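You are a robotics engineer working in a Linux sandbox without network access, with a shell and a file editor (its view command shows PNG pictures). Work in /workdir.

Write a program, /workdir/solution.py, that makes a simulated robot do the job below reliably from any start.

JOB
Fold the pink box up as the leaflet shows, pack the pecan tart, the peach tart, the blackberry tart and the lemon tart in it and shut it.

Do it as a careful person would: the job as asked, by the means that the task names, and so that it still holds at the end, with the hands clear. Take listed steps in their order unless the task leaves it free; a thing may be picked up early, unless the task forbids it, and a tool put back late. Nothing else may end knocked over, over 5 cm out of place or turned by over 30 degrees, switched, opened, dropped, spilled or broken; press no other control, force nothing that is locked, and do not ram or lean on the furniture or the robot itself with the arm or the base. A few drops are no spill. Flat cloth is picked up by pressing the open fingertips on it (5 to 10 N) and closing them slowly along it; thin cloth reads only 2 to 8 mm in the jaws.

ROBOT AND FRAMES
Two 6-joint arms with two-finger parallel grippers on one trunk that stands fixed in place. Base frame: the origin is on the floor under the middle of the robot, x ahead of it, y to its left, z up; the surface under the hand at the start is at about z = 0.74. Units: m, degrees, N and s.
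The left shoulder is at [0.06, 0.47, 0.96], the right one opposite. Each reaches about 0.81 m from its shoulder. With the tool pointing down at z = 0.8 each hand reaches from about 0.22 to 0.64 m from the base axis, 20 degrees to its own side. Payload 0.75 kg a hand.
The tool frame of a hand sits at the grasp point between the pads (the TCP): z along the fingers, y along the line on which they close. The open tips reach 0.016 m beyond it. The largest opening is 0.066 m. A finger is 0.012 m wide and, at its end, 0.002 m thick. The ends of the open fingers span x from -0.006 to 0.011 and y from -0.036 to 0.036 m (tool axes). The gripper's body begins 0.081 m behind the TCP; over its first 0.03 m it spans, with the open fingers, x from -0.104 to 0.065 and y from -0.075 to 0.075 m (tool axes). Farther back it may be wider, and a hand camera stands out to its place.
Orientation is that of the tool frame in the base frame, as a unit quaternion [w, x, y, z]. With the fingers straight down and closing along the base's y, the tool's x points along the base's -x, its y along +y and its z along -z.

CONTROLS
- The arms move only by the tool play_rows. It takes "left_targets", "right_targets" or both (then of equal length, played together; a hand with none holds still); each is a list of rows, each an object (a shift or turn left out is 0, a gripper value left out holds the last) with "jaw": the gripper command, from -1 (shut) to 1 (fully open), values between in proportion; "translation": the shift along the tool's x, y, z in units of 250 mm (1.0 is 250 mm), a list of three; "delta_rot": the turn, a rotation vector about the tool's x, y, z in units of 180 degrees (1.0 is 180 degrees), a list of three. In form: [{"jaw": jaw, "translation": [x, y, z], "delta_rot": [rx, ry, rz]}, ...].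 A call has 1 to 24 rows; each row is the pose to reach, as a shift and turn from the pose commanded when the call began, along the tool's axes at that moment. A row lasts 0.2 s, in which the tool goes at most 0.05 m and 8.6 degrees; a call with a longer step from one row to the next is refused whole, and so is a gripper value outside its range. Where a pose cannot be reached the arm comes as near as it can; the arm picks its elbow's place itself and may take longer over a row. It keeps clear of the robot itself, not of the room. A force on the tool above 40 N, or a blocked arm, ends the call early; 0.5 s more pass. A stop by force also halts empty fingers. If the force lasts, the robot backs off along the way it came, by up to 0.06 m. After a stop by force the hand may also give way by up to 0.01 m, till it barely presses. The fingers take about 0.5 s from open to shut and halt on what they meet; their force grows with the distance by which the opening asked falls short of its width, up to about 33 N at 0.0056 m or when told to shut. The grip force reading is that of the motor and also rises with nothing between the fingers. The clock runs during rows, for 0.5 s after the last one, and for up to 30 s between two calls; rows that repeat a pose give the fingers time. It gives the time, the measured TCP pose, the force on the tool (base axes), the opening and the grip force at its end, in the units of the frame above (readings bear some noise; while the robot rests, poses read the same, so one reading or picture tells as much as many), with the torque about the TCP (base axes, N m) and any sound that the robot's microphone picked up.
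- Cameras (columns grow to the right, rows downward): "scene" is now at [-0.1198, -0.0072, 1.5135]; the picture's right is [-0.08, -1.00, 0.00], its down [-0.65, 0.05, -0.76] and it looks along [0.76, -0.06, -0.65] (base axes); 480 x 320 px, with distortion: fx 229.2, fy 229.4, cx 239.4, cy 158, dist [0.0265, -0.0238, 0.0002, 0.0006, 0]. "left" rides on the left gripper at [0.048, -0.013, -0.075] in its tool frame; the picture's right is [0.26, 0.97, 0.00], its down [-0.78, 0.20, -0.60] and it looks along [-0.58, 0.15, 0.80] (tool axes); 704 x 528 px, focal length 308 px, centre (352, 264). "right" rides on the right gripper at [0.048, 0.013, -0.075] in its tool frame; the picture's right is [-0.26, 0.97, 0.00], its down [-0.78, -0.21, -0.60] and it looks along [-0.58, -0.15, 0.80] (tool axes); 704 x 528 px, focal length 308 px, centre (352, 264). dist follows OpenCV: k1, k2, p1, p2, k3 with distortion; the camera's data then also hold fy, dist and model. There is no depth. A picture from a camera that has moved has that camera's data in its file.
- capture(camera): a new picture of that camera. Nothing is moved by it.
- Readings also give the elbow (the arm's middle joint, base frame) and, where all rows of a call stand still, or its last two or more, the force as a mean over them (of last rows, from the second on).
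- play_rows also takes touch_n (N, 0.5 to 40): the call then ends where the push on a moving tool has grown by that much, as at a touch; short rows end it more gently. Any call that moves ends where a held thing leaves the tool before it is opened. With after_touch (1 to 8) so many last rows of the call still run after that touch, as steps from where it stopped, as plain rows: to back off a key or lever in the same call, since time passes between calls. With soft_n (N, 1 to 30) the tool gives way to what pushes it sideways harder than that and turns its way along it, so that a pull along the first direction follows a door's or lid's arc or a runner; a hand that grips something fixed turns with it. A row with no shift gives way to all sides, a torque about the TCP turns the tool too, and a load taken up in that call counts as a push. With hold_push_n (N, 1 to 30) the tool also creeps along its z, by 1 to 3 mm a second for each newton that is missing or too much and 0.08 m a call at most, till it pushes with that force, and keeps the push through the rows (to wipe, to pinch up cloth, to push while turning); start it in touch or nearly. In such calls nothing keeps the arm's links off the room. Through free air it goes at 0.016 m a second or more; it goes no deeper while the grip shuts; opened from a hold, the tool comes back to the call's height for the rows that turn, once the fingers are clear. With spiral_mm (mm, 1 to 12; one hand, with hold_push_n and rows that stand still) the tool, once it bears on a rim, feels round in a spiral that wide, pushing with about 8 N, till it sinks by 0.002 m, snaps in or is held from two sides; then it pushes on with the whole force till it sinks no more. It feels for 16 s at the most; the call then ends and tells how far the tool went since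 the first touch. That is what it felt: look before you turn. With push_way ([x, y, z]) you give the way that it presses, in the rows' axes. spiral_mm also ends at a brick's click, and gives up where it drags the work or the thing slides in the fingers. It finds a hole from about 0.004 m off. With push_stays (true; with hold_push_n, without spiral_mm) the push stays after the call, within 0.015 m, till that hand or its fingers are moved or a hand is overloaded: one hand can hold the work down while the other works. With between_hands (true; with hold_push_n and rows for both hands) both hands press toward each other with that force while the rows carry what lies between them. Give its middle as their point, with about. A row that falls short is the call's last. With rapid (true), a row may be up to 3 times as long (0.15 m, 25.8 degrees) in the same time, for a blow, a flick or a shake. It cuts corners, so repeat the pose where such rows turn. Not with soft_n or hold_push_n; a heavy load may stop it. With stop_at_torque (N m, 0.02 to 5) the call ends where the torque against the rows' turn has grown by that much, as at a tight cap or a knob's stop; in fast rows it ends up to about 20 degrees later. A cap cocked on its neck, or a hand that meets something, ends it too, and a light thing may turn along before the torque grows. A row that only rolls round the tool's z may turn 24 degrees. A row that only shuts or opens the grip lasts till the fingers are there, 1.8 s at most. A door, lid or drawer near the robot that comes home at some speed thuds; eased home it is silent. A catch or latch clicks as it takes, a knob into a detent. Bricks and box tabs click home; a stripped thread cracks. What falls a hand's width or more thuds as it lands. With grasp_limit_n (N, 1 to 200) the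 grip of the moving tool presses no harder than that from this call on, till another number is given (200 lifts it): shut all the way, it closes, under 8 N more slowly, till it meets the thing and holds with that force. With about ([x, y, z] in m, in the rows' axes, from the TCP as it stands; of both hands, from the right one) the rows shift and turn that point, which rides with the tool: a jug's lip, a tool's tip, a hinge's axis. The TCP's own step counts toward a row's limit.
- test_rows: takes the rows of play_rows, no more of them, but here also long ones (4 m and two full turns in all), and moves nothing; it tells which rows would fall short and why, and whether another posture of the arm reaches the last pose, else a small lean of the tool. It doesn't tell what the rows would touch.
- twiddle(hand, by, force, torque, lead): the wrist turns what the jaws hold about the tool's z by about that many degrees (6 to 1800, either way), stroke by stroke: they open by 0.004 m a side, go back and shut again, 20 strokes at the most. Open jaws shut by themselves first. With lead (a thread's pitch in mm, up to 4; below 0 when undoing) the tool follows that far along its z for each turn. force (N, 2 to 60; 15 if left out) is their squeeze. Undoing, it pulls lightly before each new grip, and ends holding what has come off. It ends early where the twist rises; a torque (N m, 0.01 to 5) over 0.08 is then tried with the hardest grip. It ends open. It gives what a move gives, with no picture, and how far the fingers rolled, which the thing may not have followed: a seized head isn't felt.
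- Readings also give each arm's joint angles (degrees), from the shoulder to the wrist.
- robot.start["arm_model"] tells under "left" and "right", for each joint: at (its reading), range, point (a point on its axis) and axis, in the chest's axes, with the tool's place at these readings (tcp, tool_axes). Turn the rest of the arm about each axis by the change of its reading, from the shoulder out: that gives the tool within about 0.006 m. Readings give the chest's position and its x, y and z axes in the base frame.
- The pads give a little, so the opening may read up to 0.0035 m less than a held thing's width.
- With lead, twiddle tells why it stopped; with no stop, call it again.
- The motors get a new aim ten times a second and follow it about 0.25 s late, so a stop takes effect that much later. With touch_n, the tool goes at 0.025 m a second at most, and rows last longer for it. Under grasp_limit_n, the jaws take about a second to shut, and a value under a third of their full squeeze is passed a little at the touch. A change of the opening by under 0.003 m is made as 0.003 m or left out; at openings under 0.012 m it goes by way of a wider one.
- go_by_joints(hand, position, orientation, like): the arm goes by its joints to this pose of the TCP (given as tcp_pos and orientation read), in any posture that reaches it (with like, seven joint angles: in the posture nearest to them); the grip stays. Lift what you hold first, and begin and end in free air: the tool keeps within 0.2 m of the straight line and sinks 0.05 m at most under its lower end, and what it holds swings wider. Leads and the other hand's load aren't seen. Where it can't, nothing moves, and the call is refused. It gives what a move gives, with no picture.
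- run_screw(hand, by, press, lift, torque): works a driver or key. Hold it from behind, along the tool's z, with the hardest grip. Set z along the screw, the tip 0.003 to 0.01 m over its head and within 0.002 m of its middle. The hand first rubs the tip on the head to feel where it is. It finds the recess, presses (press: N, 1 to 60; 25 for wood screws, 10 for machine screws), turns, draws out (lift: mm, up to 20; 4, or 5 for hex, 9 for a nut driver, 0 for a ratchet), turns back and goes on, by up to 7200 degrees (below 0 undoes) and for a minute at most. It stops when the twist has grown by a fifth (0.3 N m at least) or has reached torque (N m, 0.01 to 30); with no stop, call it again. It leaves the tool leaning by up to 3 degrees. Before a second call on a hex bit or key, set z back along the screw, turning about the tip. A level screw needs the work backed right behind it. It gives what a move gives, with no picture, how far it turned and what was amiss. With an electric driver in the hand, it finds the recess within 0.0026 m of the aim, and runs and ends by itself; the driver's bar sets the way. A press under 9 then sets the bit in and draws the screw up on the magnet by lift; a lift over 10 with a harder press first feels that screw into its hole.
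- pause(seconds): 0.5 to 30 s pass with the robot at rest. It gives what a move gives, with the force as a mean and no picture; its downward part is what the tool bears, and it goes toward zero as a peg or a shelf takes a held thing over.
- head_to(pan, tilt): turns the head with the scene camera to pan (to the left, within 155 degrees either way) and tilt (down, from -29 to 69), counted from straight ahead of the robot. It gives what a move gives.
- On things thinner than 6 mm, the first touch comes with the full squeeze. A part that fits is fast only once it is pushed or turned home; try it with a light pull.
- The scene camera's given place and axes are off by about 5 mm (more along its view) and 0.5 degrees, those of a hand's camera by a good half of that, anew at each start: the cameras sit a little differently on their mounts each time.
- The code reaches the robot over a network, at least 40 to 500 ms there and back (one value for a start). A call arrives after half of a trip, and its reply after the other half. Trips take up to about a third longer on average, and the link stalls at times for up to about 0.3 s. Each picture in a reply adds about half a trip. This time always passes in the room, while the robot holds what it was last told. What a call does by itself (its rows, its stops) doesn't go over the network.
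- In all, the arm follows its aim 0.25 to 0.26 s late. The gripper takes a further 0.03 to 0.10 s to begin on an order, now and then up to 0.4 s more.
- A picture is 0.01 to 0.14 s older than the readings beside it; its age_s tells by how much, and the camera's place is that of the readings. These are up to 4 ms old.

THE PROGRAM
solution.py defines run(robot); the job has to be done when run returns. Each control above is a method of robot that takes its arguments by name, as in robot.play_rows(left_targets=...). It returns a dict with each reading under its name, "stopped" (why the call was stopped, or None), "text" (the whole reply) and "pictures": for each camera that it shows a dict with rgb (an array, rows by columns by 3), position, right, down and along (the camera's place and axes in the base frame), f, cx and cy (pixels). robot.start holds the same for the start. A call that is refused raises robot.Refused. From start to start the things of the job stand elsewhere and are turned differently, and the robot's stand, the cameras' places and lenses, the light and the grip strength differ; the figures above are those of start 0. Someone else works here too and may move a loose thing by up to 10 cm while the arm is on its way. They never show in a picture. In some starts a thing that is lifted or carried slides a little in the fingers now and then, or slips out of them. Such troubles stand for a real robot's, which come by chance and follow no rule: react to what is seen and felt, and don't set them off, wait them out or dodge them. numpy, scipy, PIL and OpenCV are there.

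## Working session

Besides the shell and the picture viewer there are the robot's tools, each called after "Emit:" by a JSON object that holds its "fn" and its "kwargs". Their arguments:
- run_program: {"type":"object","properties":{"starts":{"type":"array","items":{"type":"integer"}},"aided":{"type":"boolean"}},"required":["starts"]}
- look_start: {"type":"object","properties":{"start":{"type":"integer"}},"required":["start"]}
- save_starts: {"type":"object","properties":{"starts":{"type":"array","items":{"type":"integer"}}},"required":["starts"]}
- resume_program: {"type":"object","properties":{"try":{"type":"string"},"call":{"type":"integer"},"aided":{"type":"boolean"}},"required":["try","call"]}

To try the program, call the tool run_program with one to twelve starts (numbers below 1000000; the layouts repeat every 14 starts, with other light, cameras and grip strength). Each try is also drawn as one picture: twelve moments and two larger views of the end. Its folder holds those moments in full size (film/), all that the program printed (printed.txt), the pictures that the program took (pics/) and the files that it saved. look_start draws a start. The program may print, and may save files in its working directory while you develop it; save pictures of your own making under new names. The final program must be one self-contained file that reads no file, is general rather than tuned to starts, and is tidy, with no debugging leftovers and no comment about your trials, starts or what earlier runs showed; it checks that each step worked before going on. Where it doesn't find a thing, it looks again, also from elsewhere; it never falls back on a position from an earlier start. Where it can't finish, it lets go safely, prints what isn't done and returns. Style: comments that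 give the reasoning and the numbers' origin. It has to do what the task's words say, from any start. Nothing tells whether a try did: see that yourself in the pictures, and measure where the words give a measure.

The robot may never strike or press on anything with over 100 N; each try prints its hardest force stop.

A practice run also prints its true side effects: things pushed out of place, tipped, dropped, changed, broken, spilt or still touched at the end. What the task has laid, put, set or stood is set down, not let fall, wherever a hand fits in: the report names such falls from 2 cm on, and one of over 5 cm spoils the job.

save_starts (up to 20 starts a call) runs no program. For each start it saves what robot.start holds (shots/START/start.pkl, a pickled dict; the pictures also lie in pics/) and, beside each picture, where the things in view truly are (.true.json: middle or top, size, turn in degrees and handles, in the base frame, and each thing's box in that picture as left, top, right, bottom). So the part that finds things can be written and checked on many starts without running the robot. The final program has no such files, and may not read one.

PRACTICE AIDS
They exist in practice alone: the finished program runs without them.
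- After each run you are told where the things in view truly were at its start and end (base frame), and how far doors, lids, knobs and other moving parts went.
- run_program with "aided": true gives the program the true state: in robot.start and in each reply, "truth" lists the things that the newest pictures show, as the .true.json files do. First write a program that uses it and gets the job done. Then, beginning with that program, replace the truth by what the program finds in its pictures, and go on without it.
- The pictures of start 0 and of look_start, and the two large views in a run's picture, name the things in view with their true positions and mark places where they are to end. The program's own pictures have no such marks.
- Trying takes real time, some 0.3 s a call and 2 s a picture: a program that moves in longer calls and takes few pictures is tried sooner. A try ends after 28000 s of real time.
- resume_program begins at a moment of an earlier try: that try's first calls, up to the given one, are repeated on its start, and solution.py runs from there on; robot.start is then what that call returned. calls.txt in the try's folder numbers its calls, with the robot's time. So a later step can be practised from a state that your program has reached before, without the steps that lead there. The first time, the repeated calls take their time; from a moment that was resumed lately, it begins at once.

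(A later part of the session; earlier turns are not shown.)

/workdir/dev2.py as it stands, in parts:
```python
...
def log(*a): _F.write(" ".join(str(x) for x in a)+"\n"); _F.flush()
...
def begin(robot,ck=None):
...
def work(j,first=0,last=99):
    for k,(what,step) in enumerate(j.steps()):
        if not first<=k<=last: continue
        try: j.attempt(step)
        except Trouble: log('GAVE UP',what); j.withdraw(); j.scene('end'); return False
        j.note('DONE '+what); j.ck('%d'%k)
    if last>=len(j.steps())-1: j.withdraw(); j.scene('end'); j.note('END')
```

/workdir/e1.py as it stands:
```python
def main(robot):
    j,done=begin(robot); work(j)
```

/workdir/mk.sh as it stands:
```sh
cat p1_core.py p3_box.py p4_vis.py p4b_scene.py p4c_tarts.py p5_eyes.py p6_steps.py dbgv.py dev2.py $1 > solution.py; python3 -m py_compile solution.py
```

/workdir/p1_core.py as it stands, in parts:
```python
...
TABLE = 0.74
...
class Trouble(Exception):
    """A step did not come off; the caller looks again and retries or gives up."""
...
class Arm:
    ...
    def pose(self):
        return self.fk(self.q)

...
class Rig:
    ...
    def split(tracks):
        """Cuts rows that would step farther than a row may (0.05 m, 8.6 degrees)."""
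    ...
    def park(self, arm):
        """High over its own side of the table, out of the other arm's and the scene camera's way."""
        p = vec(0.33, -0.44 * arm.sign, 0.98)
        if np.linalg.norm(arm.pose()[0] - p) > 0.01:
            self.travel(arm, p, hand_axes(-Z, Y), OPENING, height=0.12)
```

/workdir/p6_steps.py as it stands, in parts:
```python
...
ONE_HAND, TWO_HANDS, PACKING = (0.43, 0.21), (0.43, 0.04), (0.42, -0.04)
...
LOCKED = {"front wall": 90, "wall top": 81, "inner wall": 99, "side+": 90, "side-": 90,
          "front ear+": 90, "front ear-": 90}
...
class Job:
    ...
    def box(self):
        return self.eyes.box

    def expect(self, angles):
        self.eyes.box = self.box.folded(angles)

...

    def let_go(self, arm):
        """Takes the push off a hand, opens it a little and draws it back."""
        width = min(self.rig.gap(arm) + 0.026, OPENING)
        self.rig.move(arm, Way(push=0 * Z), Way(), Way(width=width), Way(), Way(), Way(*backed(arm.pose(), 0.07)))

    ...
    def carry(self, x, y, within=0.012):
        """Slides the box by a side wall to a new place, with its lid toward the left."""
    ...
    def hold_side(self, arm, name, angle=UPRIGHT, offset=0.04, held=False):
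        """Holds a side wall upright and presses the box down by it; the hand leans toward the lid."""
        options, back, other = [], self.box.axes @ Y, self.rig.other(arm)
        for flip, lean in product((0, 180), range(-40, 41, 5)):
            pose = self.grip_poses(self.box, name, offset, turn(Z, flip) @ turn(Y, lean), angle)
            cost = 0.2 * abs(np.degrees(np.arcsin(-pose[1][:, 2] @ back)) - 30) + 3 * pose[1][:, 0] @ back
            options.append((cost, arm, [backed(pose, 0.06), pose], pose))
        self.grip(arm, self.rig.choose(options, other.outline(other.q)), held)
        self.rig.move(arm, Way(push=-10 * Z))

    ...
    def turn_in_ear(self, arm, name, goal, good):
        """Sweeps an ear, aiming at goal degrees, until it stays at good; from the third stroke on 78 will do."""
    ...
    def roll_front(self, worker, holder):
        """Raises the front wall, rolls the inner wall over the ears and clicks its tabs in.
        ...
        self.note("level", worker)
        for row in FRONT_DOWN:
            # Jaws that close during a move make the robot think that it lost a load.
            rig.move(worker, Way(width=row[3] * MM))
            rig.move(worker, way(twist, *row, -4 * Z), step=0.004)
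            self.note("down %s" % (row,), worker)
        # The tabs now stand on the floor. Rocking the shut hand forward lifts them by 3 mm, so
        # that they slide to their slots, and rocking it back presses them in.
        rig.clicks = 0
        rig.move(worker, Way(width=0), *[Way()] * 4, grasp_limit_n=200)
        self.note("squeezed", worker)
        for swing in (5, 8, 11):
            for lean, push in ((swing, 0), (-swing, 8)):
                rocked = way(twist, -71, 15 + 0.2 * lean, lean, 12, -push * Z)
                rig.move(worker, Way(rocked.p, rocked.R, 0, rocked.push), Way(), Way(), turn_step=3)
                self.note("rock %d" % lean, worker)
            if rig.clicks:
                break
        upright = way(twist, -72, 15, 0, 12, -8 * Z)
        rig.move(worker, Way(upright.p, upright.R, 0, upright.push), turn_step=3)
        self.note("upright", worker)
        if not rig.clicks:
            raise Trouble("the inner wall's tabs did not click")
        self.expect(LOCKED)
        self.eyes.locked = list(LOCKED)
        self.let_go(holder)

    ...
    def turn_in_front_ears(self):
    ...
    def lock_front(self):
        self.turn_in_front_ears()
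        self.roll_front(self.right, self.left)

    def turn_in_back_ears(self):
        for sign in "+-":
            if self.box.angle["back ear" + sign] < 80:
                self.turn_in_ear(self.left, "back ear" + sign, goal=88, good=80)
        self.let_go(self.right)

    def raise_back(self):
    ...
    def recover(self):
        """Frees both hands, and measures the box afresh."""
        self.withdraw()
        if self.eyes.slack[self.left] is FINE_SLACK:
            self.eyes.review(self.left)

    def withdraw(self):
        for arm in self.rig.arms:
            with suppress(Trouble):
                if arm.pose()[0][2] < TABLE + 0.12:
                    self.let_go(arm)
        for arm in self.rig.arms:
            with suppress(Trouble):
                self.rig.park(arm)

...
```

```bash
cd /workdir && cat p0_head.py p7_run.py p1_core.py
```

```text
"""Folds the pink box in the leaflet's order, packs the four tarts in it and shuts it.

The scene camera finds the flat blank, the leaflet and the baking sheet. The blank's known outline
then serves to calibrate both arms, and from there on the hands' cameras measure the box's place and
its creases before and after each fold. Creases spring back, so each is bent past its goal until it
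rests there. A step that fails is taken again from what the cameras then show.

Lengths are in m unless marked, angles in degrees (joints: rad), forces in N.
"""


def run(robot):
    job = Job(robot)
    steps = job.steps()
    for index, (_, step) in enumerate(steps):
        try:
            job.attempt(step)
        except Trouble as trouble:
            print("Not done: %s. Reason: %s." % ("; ".join(what for what, _ in steps[index:]), trouble))
            break
    else:
        print("The box is folded, packed and shut.")
    job.withdraw()
import copy
import re
from contextlib import suppress
from itertools import product

import cv2
import numpy as np
from scipy.ndimage import map_coordinates
from scipy.optimize import least_squares
from scipy.spatial.transform import Rotation

MM = 0.001
TABLE = 0.74
X, Y, Z = np.eye(3)


class Trouble(Exception):
    """A step did not come off; the caller looks again and retries or gives up."""


class Moved(Trouble):
    """The box is not where a step was planned for; it has been measured again."""


class Stopped(Trouble):
    """The robot ended a move early: too much force, or the held thing left the fingers."""


# ---------------------------------------------------------------- geometry

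def vec(*values):
    return np.array(values, float)


def unit(v):
    return v / np.linalg.norm(v)


def sin(degrees):
    return np.sin(np.radians(degrees))


def cos(degrees):
    return np.cos(np.radians(degrees))


def rot(rotvec):
    return cv2.Rodrigues(np.array(rotvec, float))[0]


def turn(axis, degrees):
    return rot(axis * np.radians(degrees))


def rotvec(R):
    return Rotation.from_matrix(R).as_rotvec()


def wrap(degrees):
    return (degrees + 180) % 360 - 180


def hand_axes(fingers, closing):
    """Tool orientation from the way the fingers point and the line on which they close."""
    z = unit(fingers)
    y = unit(closing - z * (closing @ z))
    return np.stack([np.cross(y, z), y, z], 1)


CIRCLE = np.array([turn(Z, angle) @ X for angle in range(0, 360, 10)])


# ---------------------------------------------------------------- the arm

# Link lengths are those of robot.start["arm_model"].
UPPER_ARM = vec(0.06, 0, 0.3)
FOREARM = 0.3
WRIST_TO_TCP = 0.1997
JOINTS = [0, 1, 3, 4, 5, 6]                    # the third of the seven readings is a dummy
Q_LOW = np.radians([-175, -104, 2, -175, -105, -175])
Q_HIGH = np.radians([175, 70, 178, 175, 126, 175])
# The joints are springs with dry friction, measured by coming to postures from both sides:
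# each stops short of its command by BAND (rad, more under load) and hangs by SAG per N m of
# the links' weight. STIFFNESS (N m/rad) turns a wanted push into an overshoot of the command.
BAND = np.radians([0.16, 0.2, 0.15, 0.16, 0.19, 0.15])
BAND_PER_LOAD = np.radians([0, 0.082, 0.07, 0, 0, 0])
SAG = np.radians([0, 0.145, 0.135, 0.5, 0.3, 0])
STIFFNESS = vec(66, 280, 280, 20, 60, 20)
OPENING = 0.066
TIP = vec(0.0034, 0, 0.0167)                   # midway between the fingertips, from the TCP
TIP_HALF = 0.005                               # half the width of a fingertip


# The hand's rail, its two cameras and the wrist, from the tip (mm): x range, half width, z range.
BLOCKS = [((-28, 22), 75, (-132, -98)), ((-107, -63), 22, (-172, -112)),
          ((42, 62), 24, (-107, -87)), ((-35, 35), 40, (-240, -150))]
HAND_BODY = MM * np.array([(x, y, z) for xs, side, zs in BLOCKS for x in xs
                           for y in np.linspace(-side, side, 2 + side // 25) for z in zs])


def finger_points(width, heights=(0, 0.02, 0.045, 0.07)):
    """Corners of the fingers, which widen by 0.3 a side and thicken by 0.36 per unit from the tip."""
    return np.array([(x * (TIP_HALF + 0.3 * h), y * (width / 2 + t), -h)
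                     for h in heights for t in (0.07 * h, 0.002 + 0.36 * h) for x in (-1, 1) for y in (-1, 1)])


def hand_room(points, p, R, width=None):
    """How far the points are from the hand's body, and from its fingers if their opening is given."""
    x, y, z = ((points - p) @ R).T / MM
    gaps = [[x0 - x, x - x1, abs(y) - side, z0 - z, z - z1] for (x0, x1), side, (z0, z1) in BLOCKS]
    if width is not None:
        gaps.append([abs(x) - TIP_HALF / MM + 0.3 * z, abs(y) - width / 2 / MM - 2 + 0.36 * z, z, z, -100 - z])
    return MM * np.max(gaps, axis=1).min(initial=1000)


def _about_y(a):
    return np.array([[np.cos(a), 0, np.sin(a)], [0, 1, 0], [-np.sin(a), 0, np.cos(a)]])


def _about_z(a):
    return np.array([[np.cos(a), -np.sin(a), 0], [np.sin(a), np.cos(a), 0], [0, 0, 1]])


class Arm:
    """Kinematics of one arm and what it was last told. Poses are those of the fingertips."""

    def __init__(self, name):
        self.name = name
        self.sign = -1.0 if name == "left" else 1.0
        self.shoulder = vec(0.06, -0.47 * self.sign, 0.96)
        self.zero = np.zeros(6)                # true joint angles less their readings
        self.trim = np.zeros(6)                # what settling has added to the command
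        self.way = np.zeros(6)                 # -1 or 1: the way each joint last went
        self.q = None                          # true joint angles aimed at
        self.sent = None                       # TCP pose last commanded
        self.adrift = True                     # that pose is known to some millimetres only
        self.width = OPENING
        self.push = np.zeros(3)

    def chain(self, q):
        """Tip position, orientation, and each joint's axis and a point on it."""
        waist = _about_z(self.sign * q[0])
        upper = waist @ _about_y(q[1])
        fore = upper @ _about_y(q[2])
        rolled = fore @ _about_z(self.sign * q[3])
        R = rolled @ _about_y(q[4]) @ _about_z(self.sign * q[5])
        elbow = self.shoulder + upper @ UPPER_ARM
        wrist = elbow + fore[:, 2] * FOREARM
        axes = [self.sign * Z, waist[:, 1], waist[:, 1], self.sign * fore[:, 2], rolled[:, 1],
                self.sign * R[:, 2]]
        points = [self.shoulder, self.shoulder, elbow, wrist, wrist, wrist]
        return wrist + R @ (TIP + WRIST_TO_TCP * Z), R, np.array(axes), np.array(points)

    def fk(self, q):
        return self.chain(q)[:2]

    def place_wrist(self, wrist):
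        """The first three joint angles, elbow up; None when out of reach."""
        w = wrist - self.shoulder
        upper = np.linalg.norm(UPPER_ARM)
        c = (w @ w - upper ** 2 - FOREARM ** 2) / (2 * upper * FOREARM)
        if c > 0.9999:
            return None
        bend, crook = np.arccos(c), np.arctan2(UPPER_ARM[0], UPPER_ARM[2])
        pitch = (np.arctan2(np.hypot(w[0], w[1]), w[2]) - crook
                 - np.arctan2(FOREARM * np.sin(bend), upper + FOREARM * np.cos(bend)))
        return vec(self.sign * np.arctan2(w[1], w[0]), pitch, bend + crook)

    def ik(self, p, R):
        """Joint angles with the wrist bent downward; None when out of reach."""
        q = self.place_wrist(p - R @ (TIP + WRIST_TO_TCP * Z))
        if q is None:
            return None
        M = (_about_z(self.sign * q[0]) @ _about_y(q[1] + q[2])).T @ R
        return np.r_[q, self.sign * np.arctan2(M[1, 2], M[0, 2]), np.arccos(np.clip(M[2, 2], -1, 1)),
                     self.sign * np.arctan2(M[2, 1], -M[2, 0])]

    def pose(self):
        return self.fk(self.q)

    def command(self, q, push):
        """The TCP pose to ask for so that the arm comes to rest at q, pushing with push."""
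        self.way = np.clip(self.way + (q - self.q) / np.radians(0.1), -1, 1)
        self.q, self.push = q, push
        p, R, axes, points = self.chain(q)
        links = ((0.8, points[1:3].mean(0), 2), (0.75, points[2:4].mean(0), 3), (0.9, points[3] + 0.09 * R[:, 2], 6))
        load = sum(-9.81 * mass * np.cross(axes, centre - points)[:, 2] * (np.arange(6) < joints)
                   for mass, centre, joints in links)
        effort = np.cross(axes, p - points) @ push
        lead = self.way * (BAND + BAND_PER_LOAD * abs(effort - load)) - SAG * load + effort / STIFFNESS + self.trim
        p, R = self.fk(q - self.zero + lead)
        return p - R @ TIP, R

    def outline(self, q):
        """Points that stand for the hand and the forearm in checks of clearance."""
        p, R, _, points = self.chain(q)
        return np.vstack([p + HAND_BODY @ R.T, p, p - 0.05 * R[:, 2], np.linspace(points[2], points[3], 5)])


class Way:
    """A waypoint: tip position, orientation, jaw opening and push; None keeps the last value."""

    def __init__(self, p=None, R=None, width=None, push=None):
        self.p, self.R, self.width, self.push = p, R, width, push


class Rig:
    """Moves the arms. All poses are true ones in the base frame."""

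    def __init__(self, robot):
        self.robot = robot
        self.reply = robot.start
        self.clicks = 0
        self.left, self.right = self.arms = Arm("left"), Arm("right")
        self.room = lambda points: 1.0          # how far points are from the leaflet
        self.things = lambda: np.zeros((0, 3))  # points of all that stands on the table
        for arm in self.arms:
            self.resync(arm)

    def other(self, arm):
        return self.right if arm is self.left else self.left

    def read_tcp(self, arm):
        w, x, y, z = self.reply[arm.name + "_orientation"]
        return np.array(self.reply[arm.name + "_tcp_pos"]), Rotation.from_quat([x, y, z, w]).as_matrix()

    def read_joints(self, arm):
        """From the pose, which is given more finely than the joint angles are."""
        p, R = self.read_tcp(arm)
        q = arm.ik(p + R @ TIP, R)
        return np.radians(self.reply[arm.name + "_joint angles"])[JOINTS] if q is None else q

    def where(self, arm):
        return arm.fk(self.read_joints(arm) + arm.zero)

    def gap(self, arm):
        return self.reply[arm.name + "_width"]

    def force(self, arm):
        return np.linalg.norm(self.reply[arm.name + "_ft_force"])

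    def resync(self, arm, moving=False):
        """After a stop the measured pose is the commanded one.

        A hand that moved then sags by up to 10 mm before it is read, unless something bears it.
        """
        arm.q, arm.way, arm.adrift = self.read_joints(arm) + arm.zero, np.zeros(6), True
        p, R = self.read_tcp(arm)
        borne = arm.command(arm.q, -self.reply[arm.name + "_ft_force"][2] * Z)[0] - p
        sag = arm.command(arm.q, np.zeros(3))[0] - p
        arm.sent = p + moving * sag * np.clip(borne[2] / sag[2], 0, min(1, 0.01 / np.linalg.norm(sag))), R

    def call(self, control, **arguments):
        try:
            self.reply = control(**arguments)
        except self.robot.Refused as refusal:
            for arm in self.arms:
                self.resync(arm)
            raise Trouble("a move was refused: %s" % refusal) from refusal

    def anchor(self, arm):
        """Rows are relative, so fix the commanded pose by an absolute move where the arm stands."""
        p, R = arm.command(arm.q, np.zeros(3))
        x, y, z, w = Rotation.from_matrix(R).as_quat()
        like = np.insert(np.degrees(arm.q - arm.zero), 2, 0)
        self.call(self.robot.go_by_joints, hand=arm.name, position=list(p), orientation=[w, x, y, z], like=list(like))
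        arm.sent, arm.adrift = (p, R), False

    # -- planning

    def margin(self, arm, poses, other=None, things=None):
        """The least room that the poses leave, in degrees at the joints and in mm round the hand."""
        worst, last = np.inf, None
        things = self.things() if things is None else things
        for p, R in poses:
            q = arm.ik(p, R)
            if q is None or (last is not None and abs(q - last)[[3, 5]].max() > 2.5):
                return -np.inf
            last = q
            read = q - arm.zero
            points = arm.outline(q)
            # The robot's own plate ends at x = 0.18 and its top is at z = 0.83.
            plate = np.maximum(points[:, 0] - 0.19, points[:, 2] - 0.86)
            room = min(plate.min(), self.room(points), points[:len(HAND_BODY), 2].min() - TABLE,
                       hand_room(things, p, R))
            if other is not None:
                room = min(room, np.linalg.norm(points[:, None] - other[None], axis=2).min() - 0.035)
            # A shoulder degree is worth about three of the others; a wrist under 15 degrees is near singular.
            worst = min(worst, room / MM, np.degrees(min((read - Q_LOW).min(), 3 * (Q_HIGH - read)[1],
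                                                         (Q_HIGH - read).min(), read[4] - 0.2, read[2] - 0.45)))
        return worst

    def choose(self, options, other=None, things=None, enough=12):
        """Of (cost, arm, poses, result) options the cheapest with room enough, else the roomiest."""
        best, best_score = None, -np.inf
        things = self.things() if things is None else things
        for cost, arm, poses, result in sorted(options, key=lambda option: option[0]):
            if enough - cost <= best_score:
                break
            room = self.margin(arm, poses, other, things)
            if room > 0 and min(room, enough) - cost > best_score:
                best, best_score = result, min(room, enough) - cost
        if best is None:
            raise Trouble("no way to reach the work")
        return best

    # -- moving

    def steps(self, arm, ways, step, turn_step):
        """The waypoints cut into rows of (joint angles, opening, push)."""
        p0, R0 = arm.pose()
        width0, push0, rows = arm.width, arm.push, []
        for way in ways:
            p, R, width, push = (old if new is None else new for old, new in
                                 zip((p0, R0, width0, push0), (way.p, way.R, way.width, way.push)))
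            spin = rotvec(R0.T @ R)
            count = 1 + int(max(np.linalg.norm(p - p0) / step, np.degrees(np.linalg.norm(spin)) / turn_step,
                                np.linalg.norm(push - push0) / 6) - 1e-6)
            for f in np.arange(1, count + 1) / count:
                q = arm.ik(p0 + f * (p - p0), R0 @ rot(f * spin))
                if q is None:
                    raise Trouble("a move leads out of reach")
                rows.append((q, width0 + f * (width - width0) if width * width0 else width,
                             push0 + f * (push - push0)))
            p0, R0, width0, push0 = p, R, width, push
        return rows

    @staticmethod
    def split(tracks):
        """Cuts rows that would step farther than a row may (0.05 m, 8.6 degrees)."""
        last = {arm: arm.sent for arm in tracks}
        result = {arm: [] for arm in tracks}
        for row in zip(*tracks.values()):
            moves = [(arm, p - last[arm][0], rotvec(last[arm][1].T @ R), width)
                     for arm, (p, R, width) in zip(tracks, row)]
            count = 1 + int(max(max(np.linalg.norm(shift) / 0.047, np.linalg.norm(spin) / 0.143)
                                for _, shift, spin, _ in moves))
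            for arm, shift, spin, width in moves:
                p0, R0 = last[arm]
                result[arm] += [(p0 + f * shift, R0 @ rot(f * spin), width)
                                for f in np.arange(1, count + 1) / count]
                last[arm] = result[arm][-1][:2]
        return result

    def play(self, plans, carrying=False, **options):
        """Plays rows of (joint angles, opening, push) for one arm or both."""
        count = max(len(rows) for rows in plans.values())
        tracks = {}
        for arm, rows in plans.items():
            tracks[arm] = [(*arm.command(q, push), width)
                           for q, width, push in rows + rows[-1:] * (count - len(rows))]
            arm.width = rows[-1][1]
        while all(tracks.values()):
            tracks, targets = self.split(tracks), {}
            for arm, track in tracks.items():
                p0, R0 = arm.sent
                targets[arm.name + "_targets"] = [
                    {"translation": list(R0.T @ (p - p0) / 0.25), "delta_rot": list(rotvec(R0.T @ R) / np.pi),
                     "jaw": float(2 * width / OPENING - 1)} for p, R, width in track[:24]]
                arm.sent = track[:24][-1][:2]
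            self.call(self.robot.play_rows, **targets, **options)
            self.clicks += "".join(re.findall(r"heard:.*", self.reply["text"])).count("click")
            done, reason = 24, self.reply["stopped"]
            for arm in tracks:
                # A row that falls short sets the commanded pose back to where the hand got.
                if arm.name + " hand out of reach" in self.reply["text"]:
                    arm.sent, arm.adrift = self.read_tcp(arm), True
            if reason:
                aims = {arm: (arm.q, arm.way, arm.push, arm.sent) for arm in self.arms}
                for arm in self.arms:
                    self.resync(arm, arm in tracks)
                # While folding, the robot takes card that slides off a pad for a load that was lost.
                row = re.search(r"row (\d+).*left the tool", reason)
                if carrying or not row:
                    raise Stopped("the arm was stopped: %s" % reason)
                done, count = max(int(row.group(1)) - 1, 1), len(next(iter(tracks.values())))
                for arm, (arm.q, arm.way, arm.push, sent) in aims.items():
                    tracks.setdefault(arm, [(*sent, arm.width)] * count)
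            tracks = {arm: track[done:] for arm, track in tracks.items()}

    def move(self, arm, *ways, step=0.02, turn_step=5, **options):
        self.play({arm: self.steps(arm, ways, step, turn_step)}, **options)

    def travel(self, arm, p, R, width=None, height=0.075, **options):
        """To a pose in free air: over all things on the table, with no part of the hand under height."""
        goal = arm.ik(p, R)
        if goal is None:
            raise Trouble("a pose is out of reach")
        if arm.adrift:
            self.anchor(arm)
        shares, things = np.linspace(0, 1, 121), self.things()
        wrists = np.linspace(*[arm.chain(q)[3][3] for q in (arm.q, goal)], len(shares))
        hands = np.linspace(arm.q[3:], goal[3:], len(shares))
        needs = []
        for wrist, hand in zip(wrists, hands):
            points = arm.outline(np.r_[arm.place_wrist(wrist), hand])
            over = np.linalg.norm(points[:, None, :2] - things[:, :2], axis=2) < 0.05
            needs.append(max(TABLE + height - points[:, 2].min(),
                             (over * (things[:, 2] + 0.015 - points[:, 2:])).max(initial=0)))
        # Rise ahead of need, and steeply at both ends. A raised wrist is drawn in to stay within reach.
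        lifts = np.minimum((needs - abs(shares[:, None] - shares)).max(1), 3 * np.minimum(shares, 1 - shares))
        path = []
        for wrist, hand, lift in zip(wrists - arm.shoulder, hands, lifts):
            reach = max(np.linalg.norm(wrist), 0.58)
            wrist = wrist + lift * Z
            path.append(np.r_[arm.place_wrist(arm.shoulder + wrist * min(1, reach / np.linalg.norm(wrist))), hand])
        poses = [arm.fk(q) for q in path]
        length = np.r_[0, np.cumsum([max(np.linalg.norm(b[0] - a[0]) / 0.03,
                                         np.linalg.norm(rotvec(a[1].T @ b[1])) / 0.095, 1e-6)
                                     for a, b in zip(poses, poses[1:])])]
        marks = np.linspace(0, length[-1], int(length[-1]) + 2)[1:]
        path = np.array(path)
        width = arm.width if width is None else width
        arm.trim = np.zeros(6)
        self.play({arm: [(vec(*(np.interp(m, length, column) for column in path.T)), width, np.zeros(3))
                         for m in marks]}, **options)
        if arm.adrift or np.linalg.norm(self.where(arm)[0] - p) > 0.012:
            self.anchor(arm)

    def settle(self, arm, **options):
        """Works off what friction has left of the last move."""
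        for _ in range(2):
            if np.linalg.norm(self.where(arm)[0] - arm.pose()[0]) < 0.0015:
                return
            miss = np.clip(arm.q - arm.zero - self.read_joints(arm), -0.01, 0.01)
            off = abs(miss) > np.radians(0.08)
            arm.trim = arm.trim + 0.7 * miss * off
            arm.way = np.where(off, np.sign(miss), arm.way)
            self.move(arm, Way(), Way(), **options)

    def park(self, arm):
        """High over its own side of the table, out of the other arm's and the scene camera's way."""
        p = vec(0.33, -0.44 * arm.sign, 0.98)
        if np.linalg.norm(arm.pose()[0] - p) > 0.01:
            self.travel(arm, p, hand_axes(-Z, Y), OPENING, height=0.12)
```

```bash
cd /workdir && grep -h "heard" runs/08[6-9]_*/log.txt runs/095_*/log.txt | sed -E 's/TEXT [0-9]+//; s/[0-9.]+/N/g' | sort | uniq -c | sort -rn | head; for d in runs/08[6-9]_* runs/095_*; do grep -A1 "heard" $d/log.txt | grep '^#' | awk '{print $2,$3}'; done | sort | uniq -c
```

```text
     45     heard: click, click
     12 rock -5
     31 rock -8
      2 rock 8
```

```bash
cd /workdir && cat > ed.py <<'E'
def edit(f,pairs):
    s=open(f).read()
    for a,b in pairs:
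        assert s.count(a)==1,(f,s.count(a),a)
        s=s.replace(a,b)
    open(f,'w').write(s)
E
python3 - <<'E'
from ed import edit
edit('p6_steps.py',[
('''        rig.clicks = 0
''',''),
('''            if rig.clicks:
                break
''','''            if rig.clicks:
                self.expect(LOCKED)
                self.eyes.locked = list(LOCKED)
                break
'''),
('''            raise Trouble("the inner wall's tabs did not click")
        self.expect(LOCKED)
        self.eyes.locked = list(LOCKED)
''','''            raise Trouble("the inner wall's tabs did not click")
'''),
('''        self.turn_in_front_ears()
        self.roll_front(self.right, self.left)
''','''        if not self.eyes.locked:
            self.turn_in_front_ears()
            self.roll_front(self.right, self.left)
'''),
('''        """Holds a side wall upright and presses the box down by it; the hand leans toward the lid."""
        options, back, other = [], self.box.axes @ Y, self.rig.other(arm)
''','''        """Holds a side wall upright and presses the box down by it; the hand leans toward the end it is at."""
        options, end, other = [], np.sign(offset) * self.box.axes @ Y, self.rig.other(arm)
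'''),
('''np.arcsin(-pose[1][:, 2] @ back)) - 30) + 3 * pose[1][:, 0] @ back''','''np.arcsin(-pose[1][:, 2] @ end)) - 30) + 3 * pose[1][:, 0] @ end'''),
('''            if self.box.angle["back ear" + sign] < 80:
                self.turn_in_ear(self.left, "back ear" + sign, goal=88, good=80)
        self.let_go(self.right)
''','''            if self.box.angle["back ear" + sign] < 78:
                # The right hand still has the front wall, unless it was taken away after a mishap.
                if not self.at_work(self.right):
                    self.carry(*TWO_HANDS)
                    self.rig.park(self.left)
                    self.hold_side(self.right, "side-", 90, -0.04)
                self.turn_in_ear(self.left, "back ear" + sign, goal=88, good=80)
        if self.at_work(self.right):
            self.let_go(self.right)
'''),
('''                if arm.pose()[0][2] < TABLE + 0.12:
                    self.let_go(arm)
''','''                if self.at_work(arm):
                    self.let_go(arm)
'''),
('''    def let_go(self, arm):
''','''    @staticmethod
    def at_work(arm):
        """Whether the fingers are low enough to be at the box."""
        return arm.pose()[0][2] < TABLE + 0.12

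    def let_go(self, arm):
''')])
E
cat > e3.py <<'E'
def main(robot):
    j,done=begin(robot,'095_start71/ck_3.pkl' if abs(robot.start['time']-float(open('/workdir/runs/095_start71/log.txt').read().split('CK 3 call')[1].split()[2]))<3 else '095_start42/ck_3.pkl')
    j.expect(LOCKED); j.eyes.locked=list(LOCKED)
    j.recover(); work(j,4,5)
E
sh mk.sh e3.py; grep "CK 3" runs/095_start71/log.txt runs/095_start42/log.txt
```

```text
runs/095_start71/log.txt:CK 3 call 267 t 587.2
runs/095_start42/log.txt:CK 3 call 268 t 582.5
```

Emit:
{"fn": "resume_program", "kwargs": {"try": "095_start71", "call": 267, "aided": true}}

```text
start 71: the program ran to its end; ended at 710 s after 46 calls; force stops 0; side effects: none; picture: runs/096_start71/film.png
truly, at the start (base frame, m): pink box middle [0.434, 0.19, 0.741], turned -159.0 degrees; pecan tart middle [0.645, -0.215, 0.755], turned -143.0 degrees; pink box inside top [0.435, 0.189, 0.743], turned -159.0 degrees; peach tart middle [0.58, -0.264, 0.755], turned -106.0 degrees; blackberry tart middle [0.699, -0.287, 0.755], turned -69.0 degrees; lemon tart middle [0.634, -0.336, 0.755], turned -32.0 degrees; pink box right back ear middle [0.378, 0.054, 0.741], turned to 0.0 degrees (shut 90.0, open 0.0); pink box right side middle [0.339, 0.153, 0.741], turned to -0.0 degrees (shut 90.0, open 0.0); pink box back wall middle [0.473, 0.091, 0.741], turned to -0.0 degrees (shut 90.0, open 0.0); pink box right lid wing middle [0.426, -0.041, 0.741], turned to 0.0 degrees (shut 90.0, open 0.0); pink box lid middle [0.511, -0.004, 0.741], turned to 0.0 degrees (shut 90.0, open 0.0); pink box right front ear middle [0.3, 0.253, 0.741], turned to -0.0 degrees (shut 90.0, open 0.0); pink box front wall middle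 [0.395, 0.29, 0.741], turned to -0.0 degrees (shut 90.0, open 0.0); pink box left back ear middle [0.568, 0.128, 0.741], turned to 0.0 degrees (shut 90.0, open 0.0); pink box left side middle [0.529, 0.228, 0.741], turned to -0.0 degrees (shut 90.0, open 0.0); pink box wall top middle [0.384, 0.317, 0.741], turned to -0.0 degrees (shut 90.0, open 0.0)
truly, at the end (base frame, m): pink box middle [0.438, 0.038, 0.741], turned 1.0 degrees; pecan tart middle [0.645, -0.215, 0.755], turned -143.0 degrees; pink box inside top [0.438, 0.04, 0.743], turned 1.0 degrees; peach tart middle [0.58, -0.264, 0.755], turned -106.0 degrees; blackberry tart middle [0.699, -0.287, 0.755], turned -69.0 degrees; lemon tart middle [0.634, -0.336, 0.755], turned -32.0 degrees; pink box lid middle [0.436, 0.23, 0.806], turned to -1.0 degrees (shut 90.0, open 0.0); pink box lid flap middle [0.435, 0.314, 0.855], turned to -0.0 degrees (shut 90.0, open 0.0); pink box right lid wing middle [0.527, 0.234, 0.808], turned to 0.1 degrees (shut 90.0, open 0.0); pink box left lid wing middle [0.344, 0.231, 0.808], turned to 0.5 degrees (shut 90.0, open 0.0); pink box back wall middle [0.437, 0.142, 0.755], turned to 31.0 degrees (shut 90.0, open 0.0); pink box right back ear middle [0.485, 0.119, 0.767], turned to 86.4 degrees (shut 90.0, open 0.0); pink box left back ear middle [0.389, 0.119, 0.767], turned to 83.7 degrees (shut 90.0, open 0.0); pink box right side middle [0.515, 0.039, 0.767], turned to 90.7 degrees (shut 90.0, open 0.0); pink box left side middle [0.362, 0.037, 0.767], turned to 89.1 degrees (shut 90.0, open 0.0); pink box wall top middle [0.439, -0.04, 0.793], turned to 80.7 degrees (shut 90.0, open 0.0)
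truly, parts that move: pink box right back ear turns from 90 (shut) to 0 (open) degrees: 0 at the start, -34.7 to 152.6 on the way, 86.4 at the end; pink box right side turns from 90 (shut) to 0 (open) degrees: -0 at the start, -0 to 149.4 on the way, 90.7 at the end; pink box back wall turns from 90 (shut) to 0 (open) degrees: -0 at the start, -0.2 to 86.7 on the way, 31 at the end; pink box right lid wing turns from 90 (shut) to 0 (open) degrees: 0 at the start, 0 to 0.2 on the way, 0.1 at the end; pink box lid turns from 90 (shut) to 0 (open) degrees: 0 at the start, -1 to 0.1 on the way, -1 at the end; pink box right front ear turns from 90 (shut) to 0 (open) degrees: -0 at the start, -34.3 to 155.9 on the way, 89.6 at the end; pink box front wall turns from 90 (shut) to 0 (open) degrees: -0 at the start, -0 to 90.6 on the way, 89.5 at the end; pink box left back ear turns from 90 (shut) to 0 (open) degrees: 0 at the start, -17.6 to 143.2 on the way, 83.7 at the end
```

```bash
cd /workdir && cut -c1-200 runs/096_start71/log.txt; sh mk.sh e1.py; mkdir -p old/v097; cp p*.py dev2.py old/v097/
```

```text
LOOK39  (437.9 42.0 0.3)  sup 91/94 sd  | true (439.0 43.0 1.0) 
LOOK40  (436.3 38.5 -0.0) BE+=-15 BE-=-3 sup 225/285 sd 0.4 0.3 | true (439.0 43.0 1.0) BE+=-14 BE-=-4
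LOOK41  (436.4 37.6 -0.0) BE+=-15 BE-=-3 sup 246/299 sd 0.3 0.5 | true (439.0 43.0 1.0) BE+=-14 BE-=-4
LOOK42 FAILED (436.4 37.6 -0.0)  sup 2/6 sd  | true (439.0 43.0 1.0) 
LOOK43  (436.5 38.7 0.2)  sup 59/71 sd  | true (439.0 43.0 1.0) 
#286 grip R e[ 0.8 -1.5  1. ] F[3 4 1] w1.8 (440.0 40.0 0.0) S+=92 S-=89 FE+=90 FE-=90 BE+=-14 BE-=-4 FW=90 WT=81 IW=98
#290 sweep back ear+ 156 L e[ 2.2  3.6 -0.2] F[-10  10   2] w0.0 (439.0 39.0 1.0) S+=92 S-=89 FE+=90 FE-=90 BE+=153 BE-=-4 FW=90 WT=81 IW=98
LOOK44  (436.7 34.0 -0.2) S+=90 BE+=86 sup 140/182 sd 0.4 0.5 | true (439.0 38.0 1.0) S+=92 BE+=86
#296 sweep back ear- 156 L e[ 2.8  3.3 -0.4] F[-4  6  1] w0.0 (439.0 38.0 1.0) S+=92 S-=89 FE+=90 FE-=90 BE+=86 BE-=143 FW=90 WT=81 IW=98
LOOK45  (435.9 33.7 0.2) S-=90 BE-=81 sup 163/247 sd 1.9 0.7 | true (439.0 38.0 1.0) S-=89 BE-=81
#300 DONE turn in the back ears  (440.0 39.0 0.0) S+=91 S-=89 FE+=90 FE-=90 BE+=86 BE-=81 FW=90 WT=81 IW=98
CK 4 call 300 t 671.8
LOOK46  (436.5 34.9 0.0)  sup 60/100 sd  | true (440.0 39.0 0.0) 
#306 grip L e[ 0.1  1.8 -0.4] F[-3  5  3] w1.8 (438.0 39.0 0.0) S+=91 S-=89 FE+=90 FE-=90 BE+=86 BE-=81 FW=90 WT=81 IW=98
#308 tipped L e[ 0.1 -0.1  2.5] F[-1 -1 10] w1.8 (436.0 116.0 -1.0) S-=89 FE+=90 FE-=90 BE-=89 FW=90 WT=81 IW=98 BW=87 TILT87 z0.823
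LOOK47  (435.5 33.5 0.1) BW=30 sup 221/275 sd 0.6 1.0 | true (438.0 38.0 1.0) BW=31 LID=-1
#313 DONE raise the back wall  (438.0 38.0 1.0) S+=91 S-=89 BE+=86 BE-=84 WT=81 BW=31 LID=-1
CK 5 call 313 t 709.5
```

Emit:
{"fn": "run_program", "kwargs": {"starts": [52,54,56,57,58,59,60,63,76,78,72,75], "aided": true}}

```text
start 52: the program ran to its end; ended at 1216 s after 530 calls; force stops 1, the hardest at 40 N; side effects: none; picture: runs/097_start52/film.png
truly, at the start (base frame, m): pink box middle [0.419, 0.103, 0.741], turned 18.0 degrees; pecan tart middle [0.498, -0.234, 0.755], turned -151.0 degrees; pink box inside top [0.418, 0.104, 0.743], turned 18.0 degrees; peach tart middle [0.427, -0.274, 0.755], turned -114.0 degrees; blackberry tart middle [0.542, -0.313, 0.755], turned -77.0 degrees; lemon tart middle [0.471, -0.353, 0.755], turned -40.0 degrees; pink box left side middle [0.322, 0.07, 0.741], turned to -0.0 degrees (shut 90.0, open 0.0); pink box left front ear middle [0.356, -0.032, 0.741], turned to -0.0 degrees (shut 90.0, open 0.0); small baking sheet middle [0.484, -0.293, 0.744], turned -151.0 degrees; pink box front wall middle [0.452, 0.001, 0.741], turned to -0.0 degrees (shut 90.0, open 0.0); pink box wall top middle [0.461, -0.027, 0.741], turned to -0.0 degrees (shut 90.0, open 0.0); pink box left back ear middle [0.288, 0.172, 0.741], turned to 0.0 degrees (shut 90.0, open 0.0); pink box inner wall middle [0.47, -0.054, 0.741], turned to -0.0 degrees (shut 90.0, open 0.0); pink box back wall middle [0.385, 0.204, 0.741], turned to -0.0 degrees (shut 90.0, open 0.0); pink box right side middle [0.516, 0.135, 0.741], turned to -0.0 degrees (shut 90.0, open 0.0); pink box right front ear middle [0.549, 0.033,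 0.741], turned to -0.0 degrees (shut 90.0, open 0.0)
truly, at the end (base frame, m): pink box middle [0.42, -0.04, 0.741], turned 1.0 degrees; pecan tart middle [0.388, -0.01, 0.754], turned 149.0 degrees; peach tart middle [0.45, -0.01, 0.754], turned -115.0 degrees; blackberry tart middle [0.451, -0.07, 0.754], turned 43.0 degrees; small baking sheet middle [0.484, -0.293, 0.744], turned -151.0 degrees; pink box wall top middle [0.422, -0.118, 0.793], turned to 80.2 degrees (shut 90.0, open 0.0); pink box front wall middle [0.422, -0.121, 0.767], turned to 89.5 degrees (shut 90.0, open 0.0); pink box inner wall middle [0.422, -0.114, 0.768], turned to 98.8 degrees (shut 90.0, open 0.0); pink box lid flap middle [0.421, -0.11, 0.77], turned to 86.8 degrees (shut 90.0, open 0.0)
truly, parts that move: pink box left side turns from 90 (shut) to 0 (open) degrees: -0 at the start, -0 to 144.6 on the way, 89.5 at the end; pink box left front ear turns from 90 (shut) to 0 (open) degrees: -0 at the start, -20.8 to 153.4 on the way, 89.6 at the end; pink box front wall turns from 90 (shut) to 0 (open) degrees: -0 at the start, -0 to 90.5 on the way, 89.5 at the end; pink box wall top turns from 90 (shut) to 0 (open) degrees: -0 at the start, -0.1 to 98.7 on the way, 80.2 at the end; pink box left back ear turns from 90 (shut) to 0 (open) degrees: 0 at the start, -20.8 to 143.8 on the way, 89.4 at the end; pink box inner wall turns from 90 (shut) to 0 (open) degrees: -0 at the start, -0.1 to 107.3 on the way, 98.8 at the end; pink box back wall turns from 90 (shut) to 0 (open) degrees: -0 at the start, -0.3 to 89.7 on the way, 87.5 at the end; pink box right side turns from 90 (shut) to 0 (open) degrees: -0 at the start, -0 to 146.3 on the way, 89.5 at the end

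start 54: the program ran to its end; ended at 666 s after 253 calls; force stops 2, the hardest at 40 N; side effects: none; picture: runs/097_start54/film.png
truly, at the start (base frame, m): pink box middle [0.474, 0.147, 0.741], turned 179.0 degrees; pecan tart middle [0.546, -0.256, 0.755], turned -116.0 degrees; pink box inside top [0.474, 0.146, 0.743], turned 179.0 degrees; peach tart middle [0.511, -0.33, 0.755], turned -79.0 degrees; blackberry tart middle [0.628, -0.295, 0.755], turned -42.0 degrees; lemon tart middle [0.592, -0.369, 0.755], turned -5.0 degrees; pink box right back ear middle [0.37, 0.042, 0.741], turned to 0.0 degrees (shut 90.0, open 0.0); pink box right lid wing middle [0.378, -0.063, 0.741], turned to 0.0 degrees (shut 90.0, open 0.0); pink box right side middle [0.371, 0.149, 0.741], turned to -0.0 degrees (shut 90.0, open 0.0); pink box back wall middle [0.472, 0.04, 0.741], turned to -0.0 degrees (shut 90.0, open 0.0); pink box lid middle [0.47, -0.062, 0.741], turned to 0.0 degrees (shut 90.0, open 0.0); small baking sheet middle [0.569, -0.313, 0.744], turned -116.0 degrees; pink box right front ear middle [0.373, 0.257, 0.741], turned to -0.0 degrees (shut 90.0, open 0.0); pink box left back ear middle [0.574, 0.039, 0.741], turned to 0.0 degrees (shut 90.0, open 0.0); pink box lid flap middle [0.468, -0.159, 0.741], turned to 0.0 degrees (shut 90.0, open 0.0); pink box left lid wing middle [0.562, -0.067, 0.741], turned to 0.0 degrees (shut 90.0, open 0.0)
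truly, at the end (base frame, m): pink box middle [0.398, 0.096, 0.742], turned 49.0 degrees; pecan tart middle [0.546, -0.256, 0.755], turned -116.0 degrees; pink box inside top [0.397, 0.097, 0.743], turned 49.0 degrees; peach tart middle [0.511, -0.33, 0.755], turned -79.0 degrees; blackberry tart middle [0.628, -0.295, 0.755], turned -42.0 degrees; lemon tart middle [0.592, -0.369, 0.755], turned -5.0 degrees; pink box right lid wing middle [0.297, 0.303, 0.739], turned to 0.1 degrees (shut 90.0, open 0.0); pink box right back ear middle [0.372, 0.228, 0.767], turned to -10.4 degrees (shut 90.0, open 0.0); pink box lid flap middle [0.166, 0.295, 0.736], turned to 0.0 degrees (shut 90.0, open 0.0); pink box lid middle [0.24, 0.232, 0.739], turned to -1.1 degrees (shut 90.0, open 0.0); small baking sheet middle [0.569, -0.313, 0.744], turned -116.0 degrees; pink box back wall middle [0.317, 0.165, 0.741], turned to -0.7 degrees (shut 90.0, open 0.0); pink box right side middle [0.449, 0.155, 0.768], turned to 85.2 degrees (shut 90.0, open 0.0); pink box left lid wing middle [0.177, 0.164, 0.738], turned to 0.3 degrees (shut 90.0, open 0.0); pink box left back ear middle [0.265, 0.104, 0.767], turned to -1.0 degrees (shut 90.0, open 0.0)
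truly, parts that move: pink box right back ear turns from 90 (shut) to 0 (open) degrees: 0 at the start, -26.5 to 0.4 on the way, -10.4 at the end; pink box right lid wing turns from 90 (shut) to 0 (open) degrees: 0 at the start, 0 to 0.1 on the way, 0.1 at the end; pink box right side turns from 90 (shut) to 0 (open) degrees: -0 at the start, -0 to 147.8 on the way, 85.2 at the end; pink box back wall turns from 90 (shut) to 0 (open) degrees: -0 at the start, -2.2 to 0.2 on the way, -0.7 at the end; pink box lid turns from 90 (shut) to 0 (open) degrees: 0 at the start, -1.1 to 0 on the way, -1.1 at the end; pink box right front ear turns from 90 (shut) to 0 (open) degrees: -0 at the start, -26.2 to 0.5 on the way, -10.1 at the end; pink box left back ear turns from 90 (shut) to 0 (open) degrees: 0 at the start, -9.7 to 0.3 on the way, -1 at the end; pink box lid flap turns from 90 (shut) to 0 (open) degrees: 0 at the start, 0 to 0 on the way, 0 at the end

start 56: the program ran to its end; ended at 1323 s after 571 calls; force stops 3, the hardest at 40 N; side effects: none; picture: runs/097_start56/film.png
truly, at the start (base frame, m): pink box middle [0.462, 0.066, 0.741], turned 5.0 degrees; pecan tart middle [0.445, -0.363, 0.755], turned 66.0 degrees; pink box inside top [0.462, 0.067, 0.743], turned 5.0 degrees; peach tart middle [0.479, -0.288, 0.755], turned 103.0 degrees; blackberry tart middle [0.363, -0.326, 0.755], turned 140.0 degrees; lemon tart middle [0.397, -0.251, 0.755], turned 177.0 degrees; pink box left front ear middle [0.37, -0.05, 0.741], turned to -0.0 degrees (shut 90.0, open 0.0); pink box left side middle [0.361, 0.057, 0.741], turned to -0.0 degrees (shut 90.0, open 0.0); pink box front wall middle [0.472, -0.041, 0.741], turned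 to -0.0 degrees (shut 90.0, open 0.0); pink box wall top middle [0.474, -0.07, 0.741], turned to -0.0 degrees (shut 90.0, open 0.0); pink box inner wall middle [0.477, -0.098, 0.741], turned to 0.0 degrees (shut 90.0, open 0.0); pink box left back ear middle [0.352, 0.163, 0.741], turned to 0.0 degrees (shut 90.0, open 0.0); pink box back wall middle [0.453, 0.173, 0.741], turned to -0.0 degrees (shut 90.0, open 0.0); small baking sheet middle [0.421, -0.307, 0.744], turned 66.0 degrees; pink box right front ear middle [0.573, -0.033, 0.741], turned to -0.0 degrees (shut 90.0, open 0.0); pink box right side middle [0.564, 0.075, 0.741], turned to -0.0 degrees (shut 90.0, open 0.0)
truly, at the end (base frame, m): pink box middle [0.42, -0.041, 0.741], turned 1.0 degrees; pecan tart middle [0.447, -0.008, 0.754], turned -99.0 degrees; peach tart middle [0.391, -0.009, 0.754], turned -131.0 degrees; blackberry tart middle [0.448, -0.072, 0.754], turned -110.0 degrees; small baking sheet middle [0.421, -0.307, 0.744], turned 66.0 degrees; pink box wall top middle [0.421, -0.119, 0.793], turned to 80.2 degrees (shut 90.0, open 0.0); pink box front wall middle [0.421, -0.122, 0.767], turned to 89.5 degrees (shut 90.0, open 0.0); pink box inner wall middle [0.421, -0.115, 0.768], turned to 98.9 degrees (shut 90.0, open 0.0); pink box lid flap middle [0.421, -0.112, 0.765], turned to 87.4 degrees (shut 90.0, open 0.0)
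truly, parts that move: pink box left front ear turns from 90 (shut) to 0 (open) degrees: -0 at the start, -27.2 to 149.5 on the way, 89.6 at the end; pink box left side turns from 90 (shut) to 0 (open) degrees: -0 at the start, -0 to 146.3 on the way, 89.5 at the end; pink box front wall turns from 90 (shut) to 0 (open) degrees: -0 at the start, -0 to 90.5 on the way, 89.5 at the end; pink box wall top turns from 90 (shut) to 0 (open) degrees: -0 at the start, -0.1 to 98.5 on the way, 80.2 at the end; pink box inner wall turns from 90 (shut) to 0 (open) degrees: 0 at the start, 0 to 110.9 on the way, 98.9 at the end; pink box left back ear turns from 90 (shut) to 0 (open) degrees: 0 at the start, -27.2 to 152 on the way, 89.6 at the end; pink box back wall turns from 90 (shut) to 0 (open) degrees: -0 at the start, -0.2 to 89.7 on the way, 89.7 at the end; pink box right front ear turns from 90 (shut) to 0 (open) degrees: -0 at the start, -21.2 to 154.3 on the way, 89.6 at the end

start 57: the program ran to its end; ended at 1238 s after 528 calls; force stops 0; side effects: none; picture: runs/097_start57/film.png
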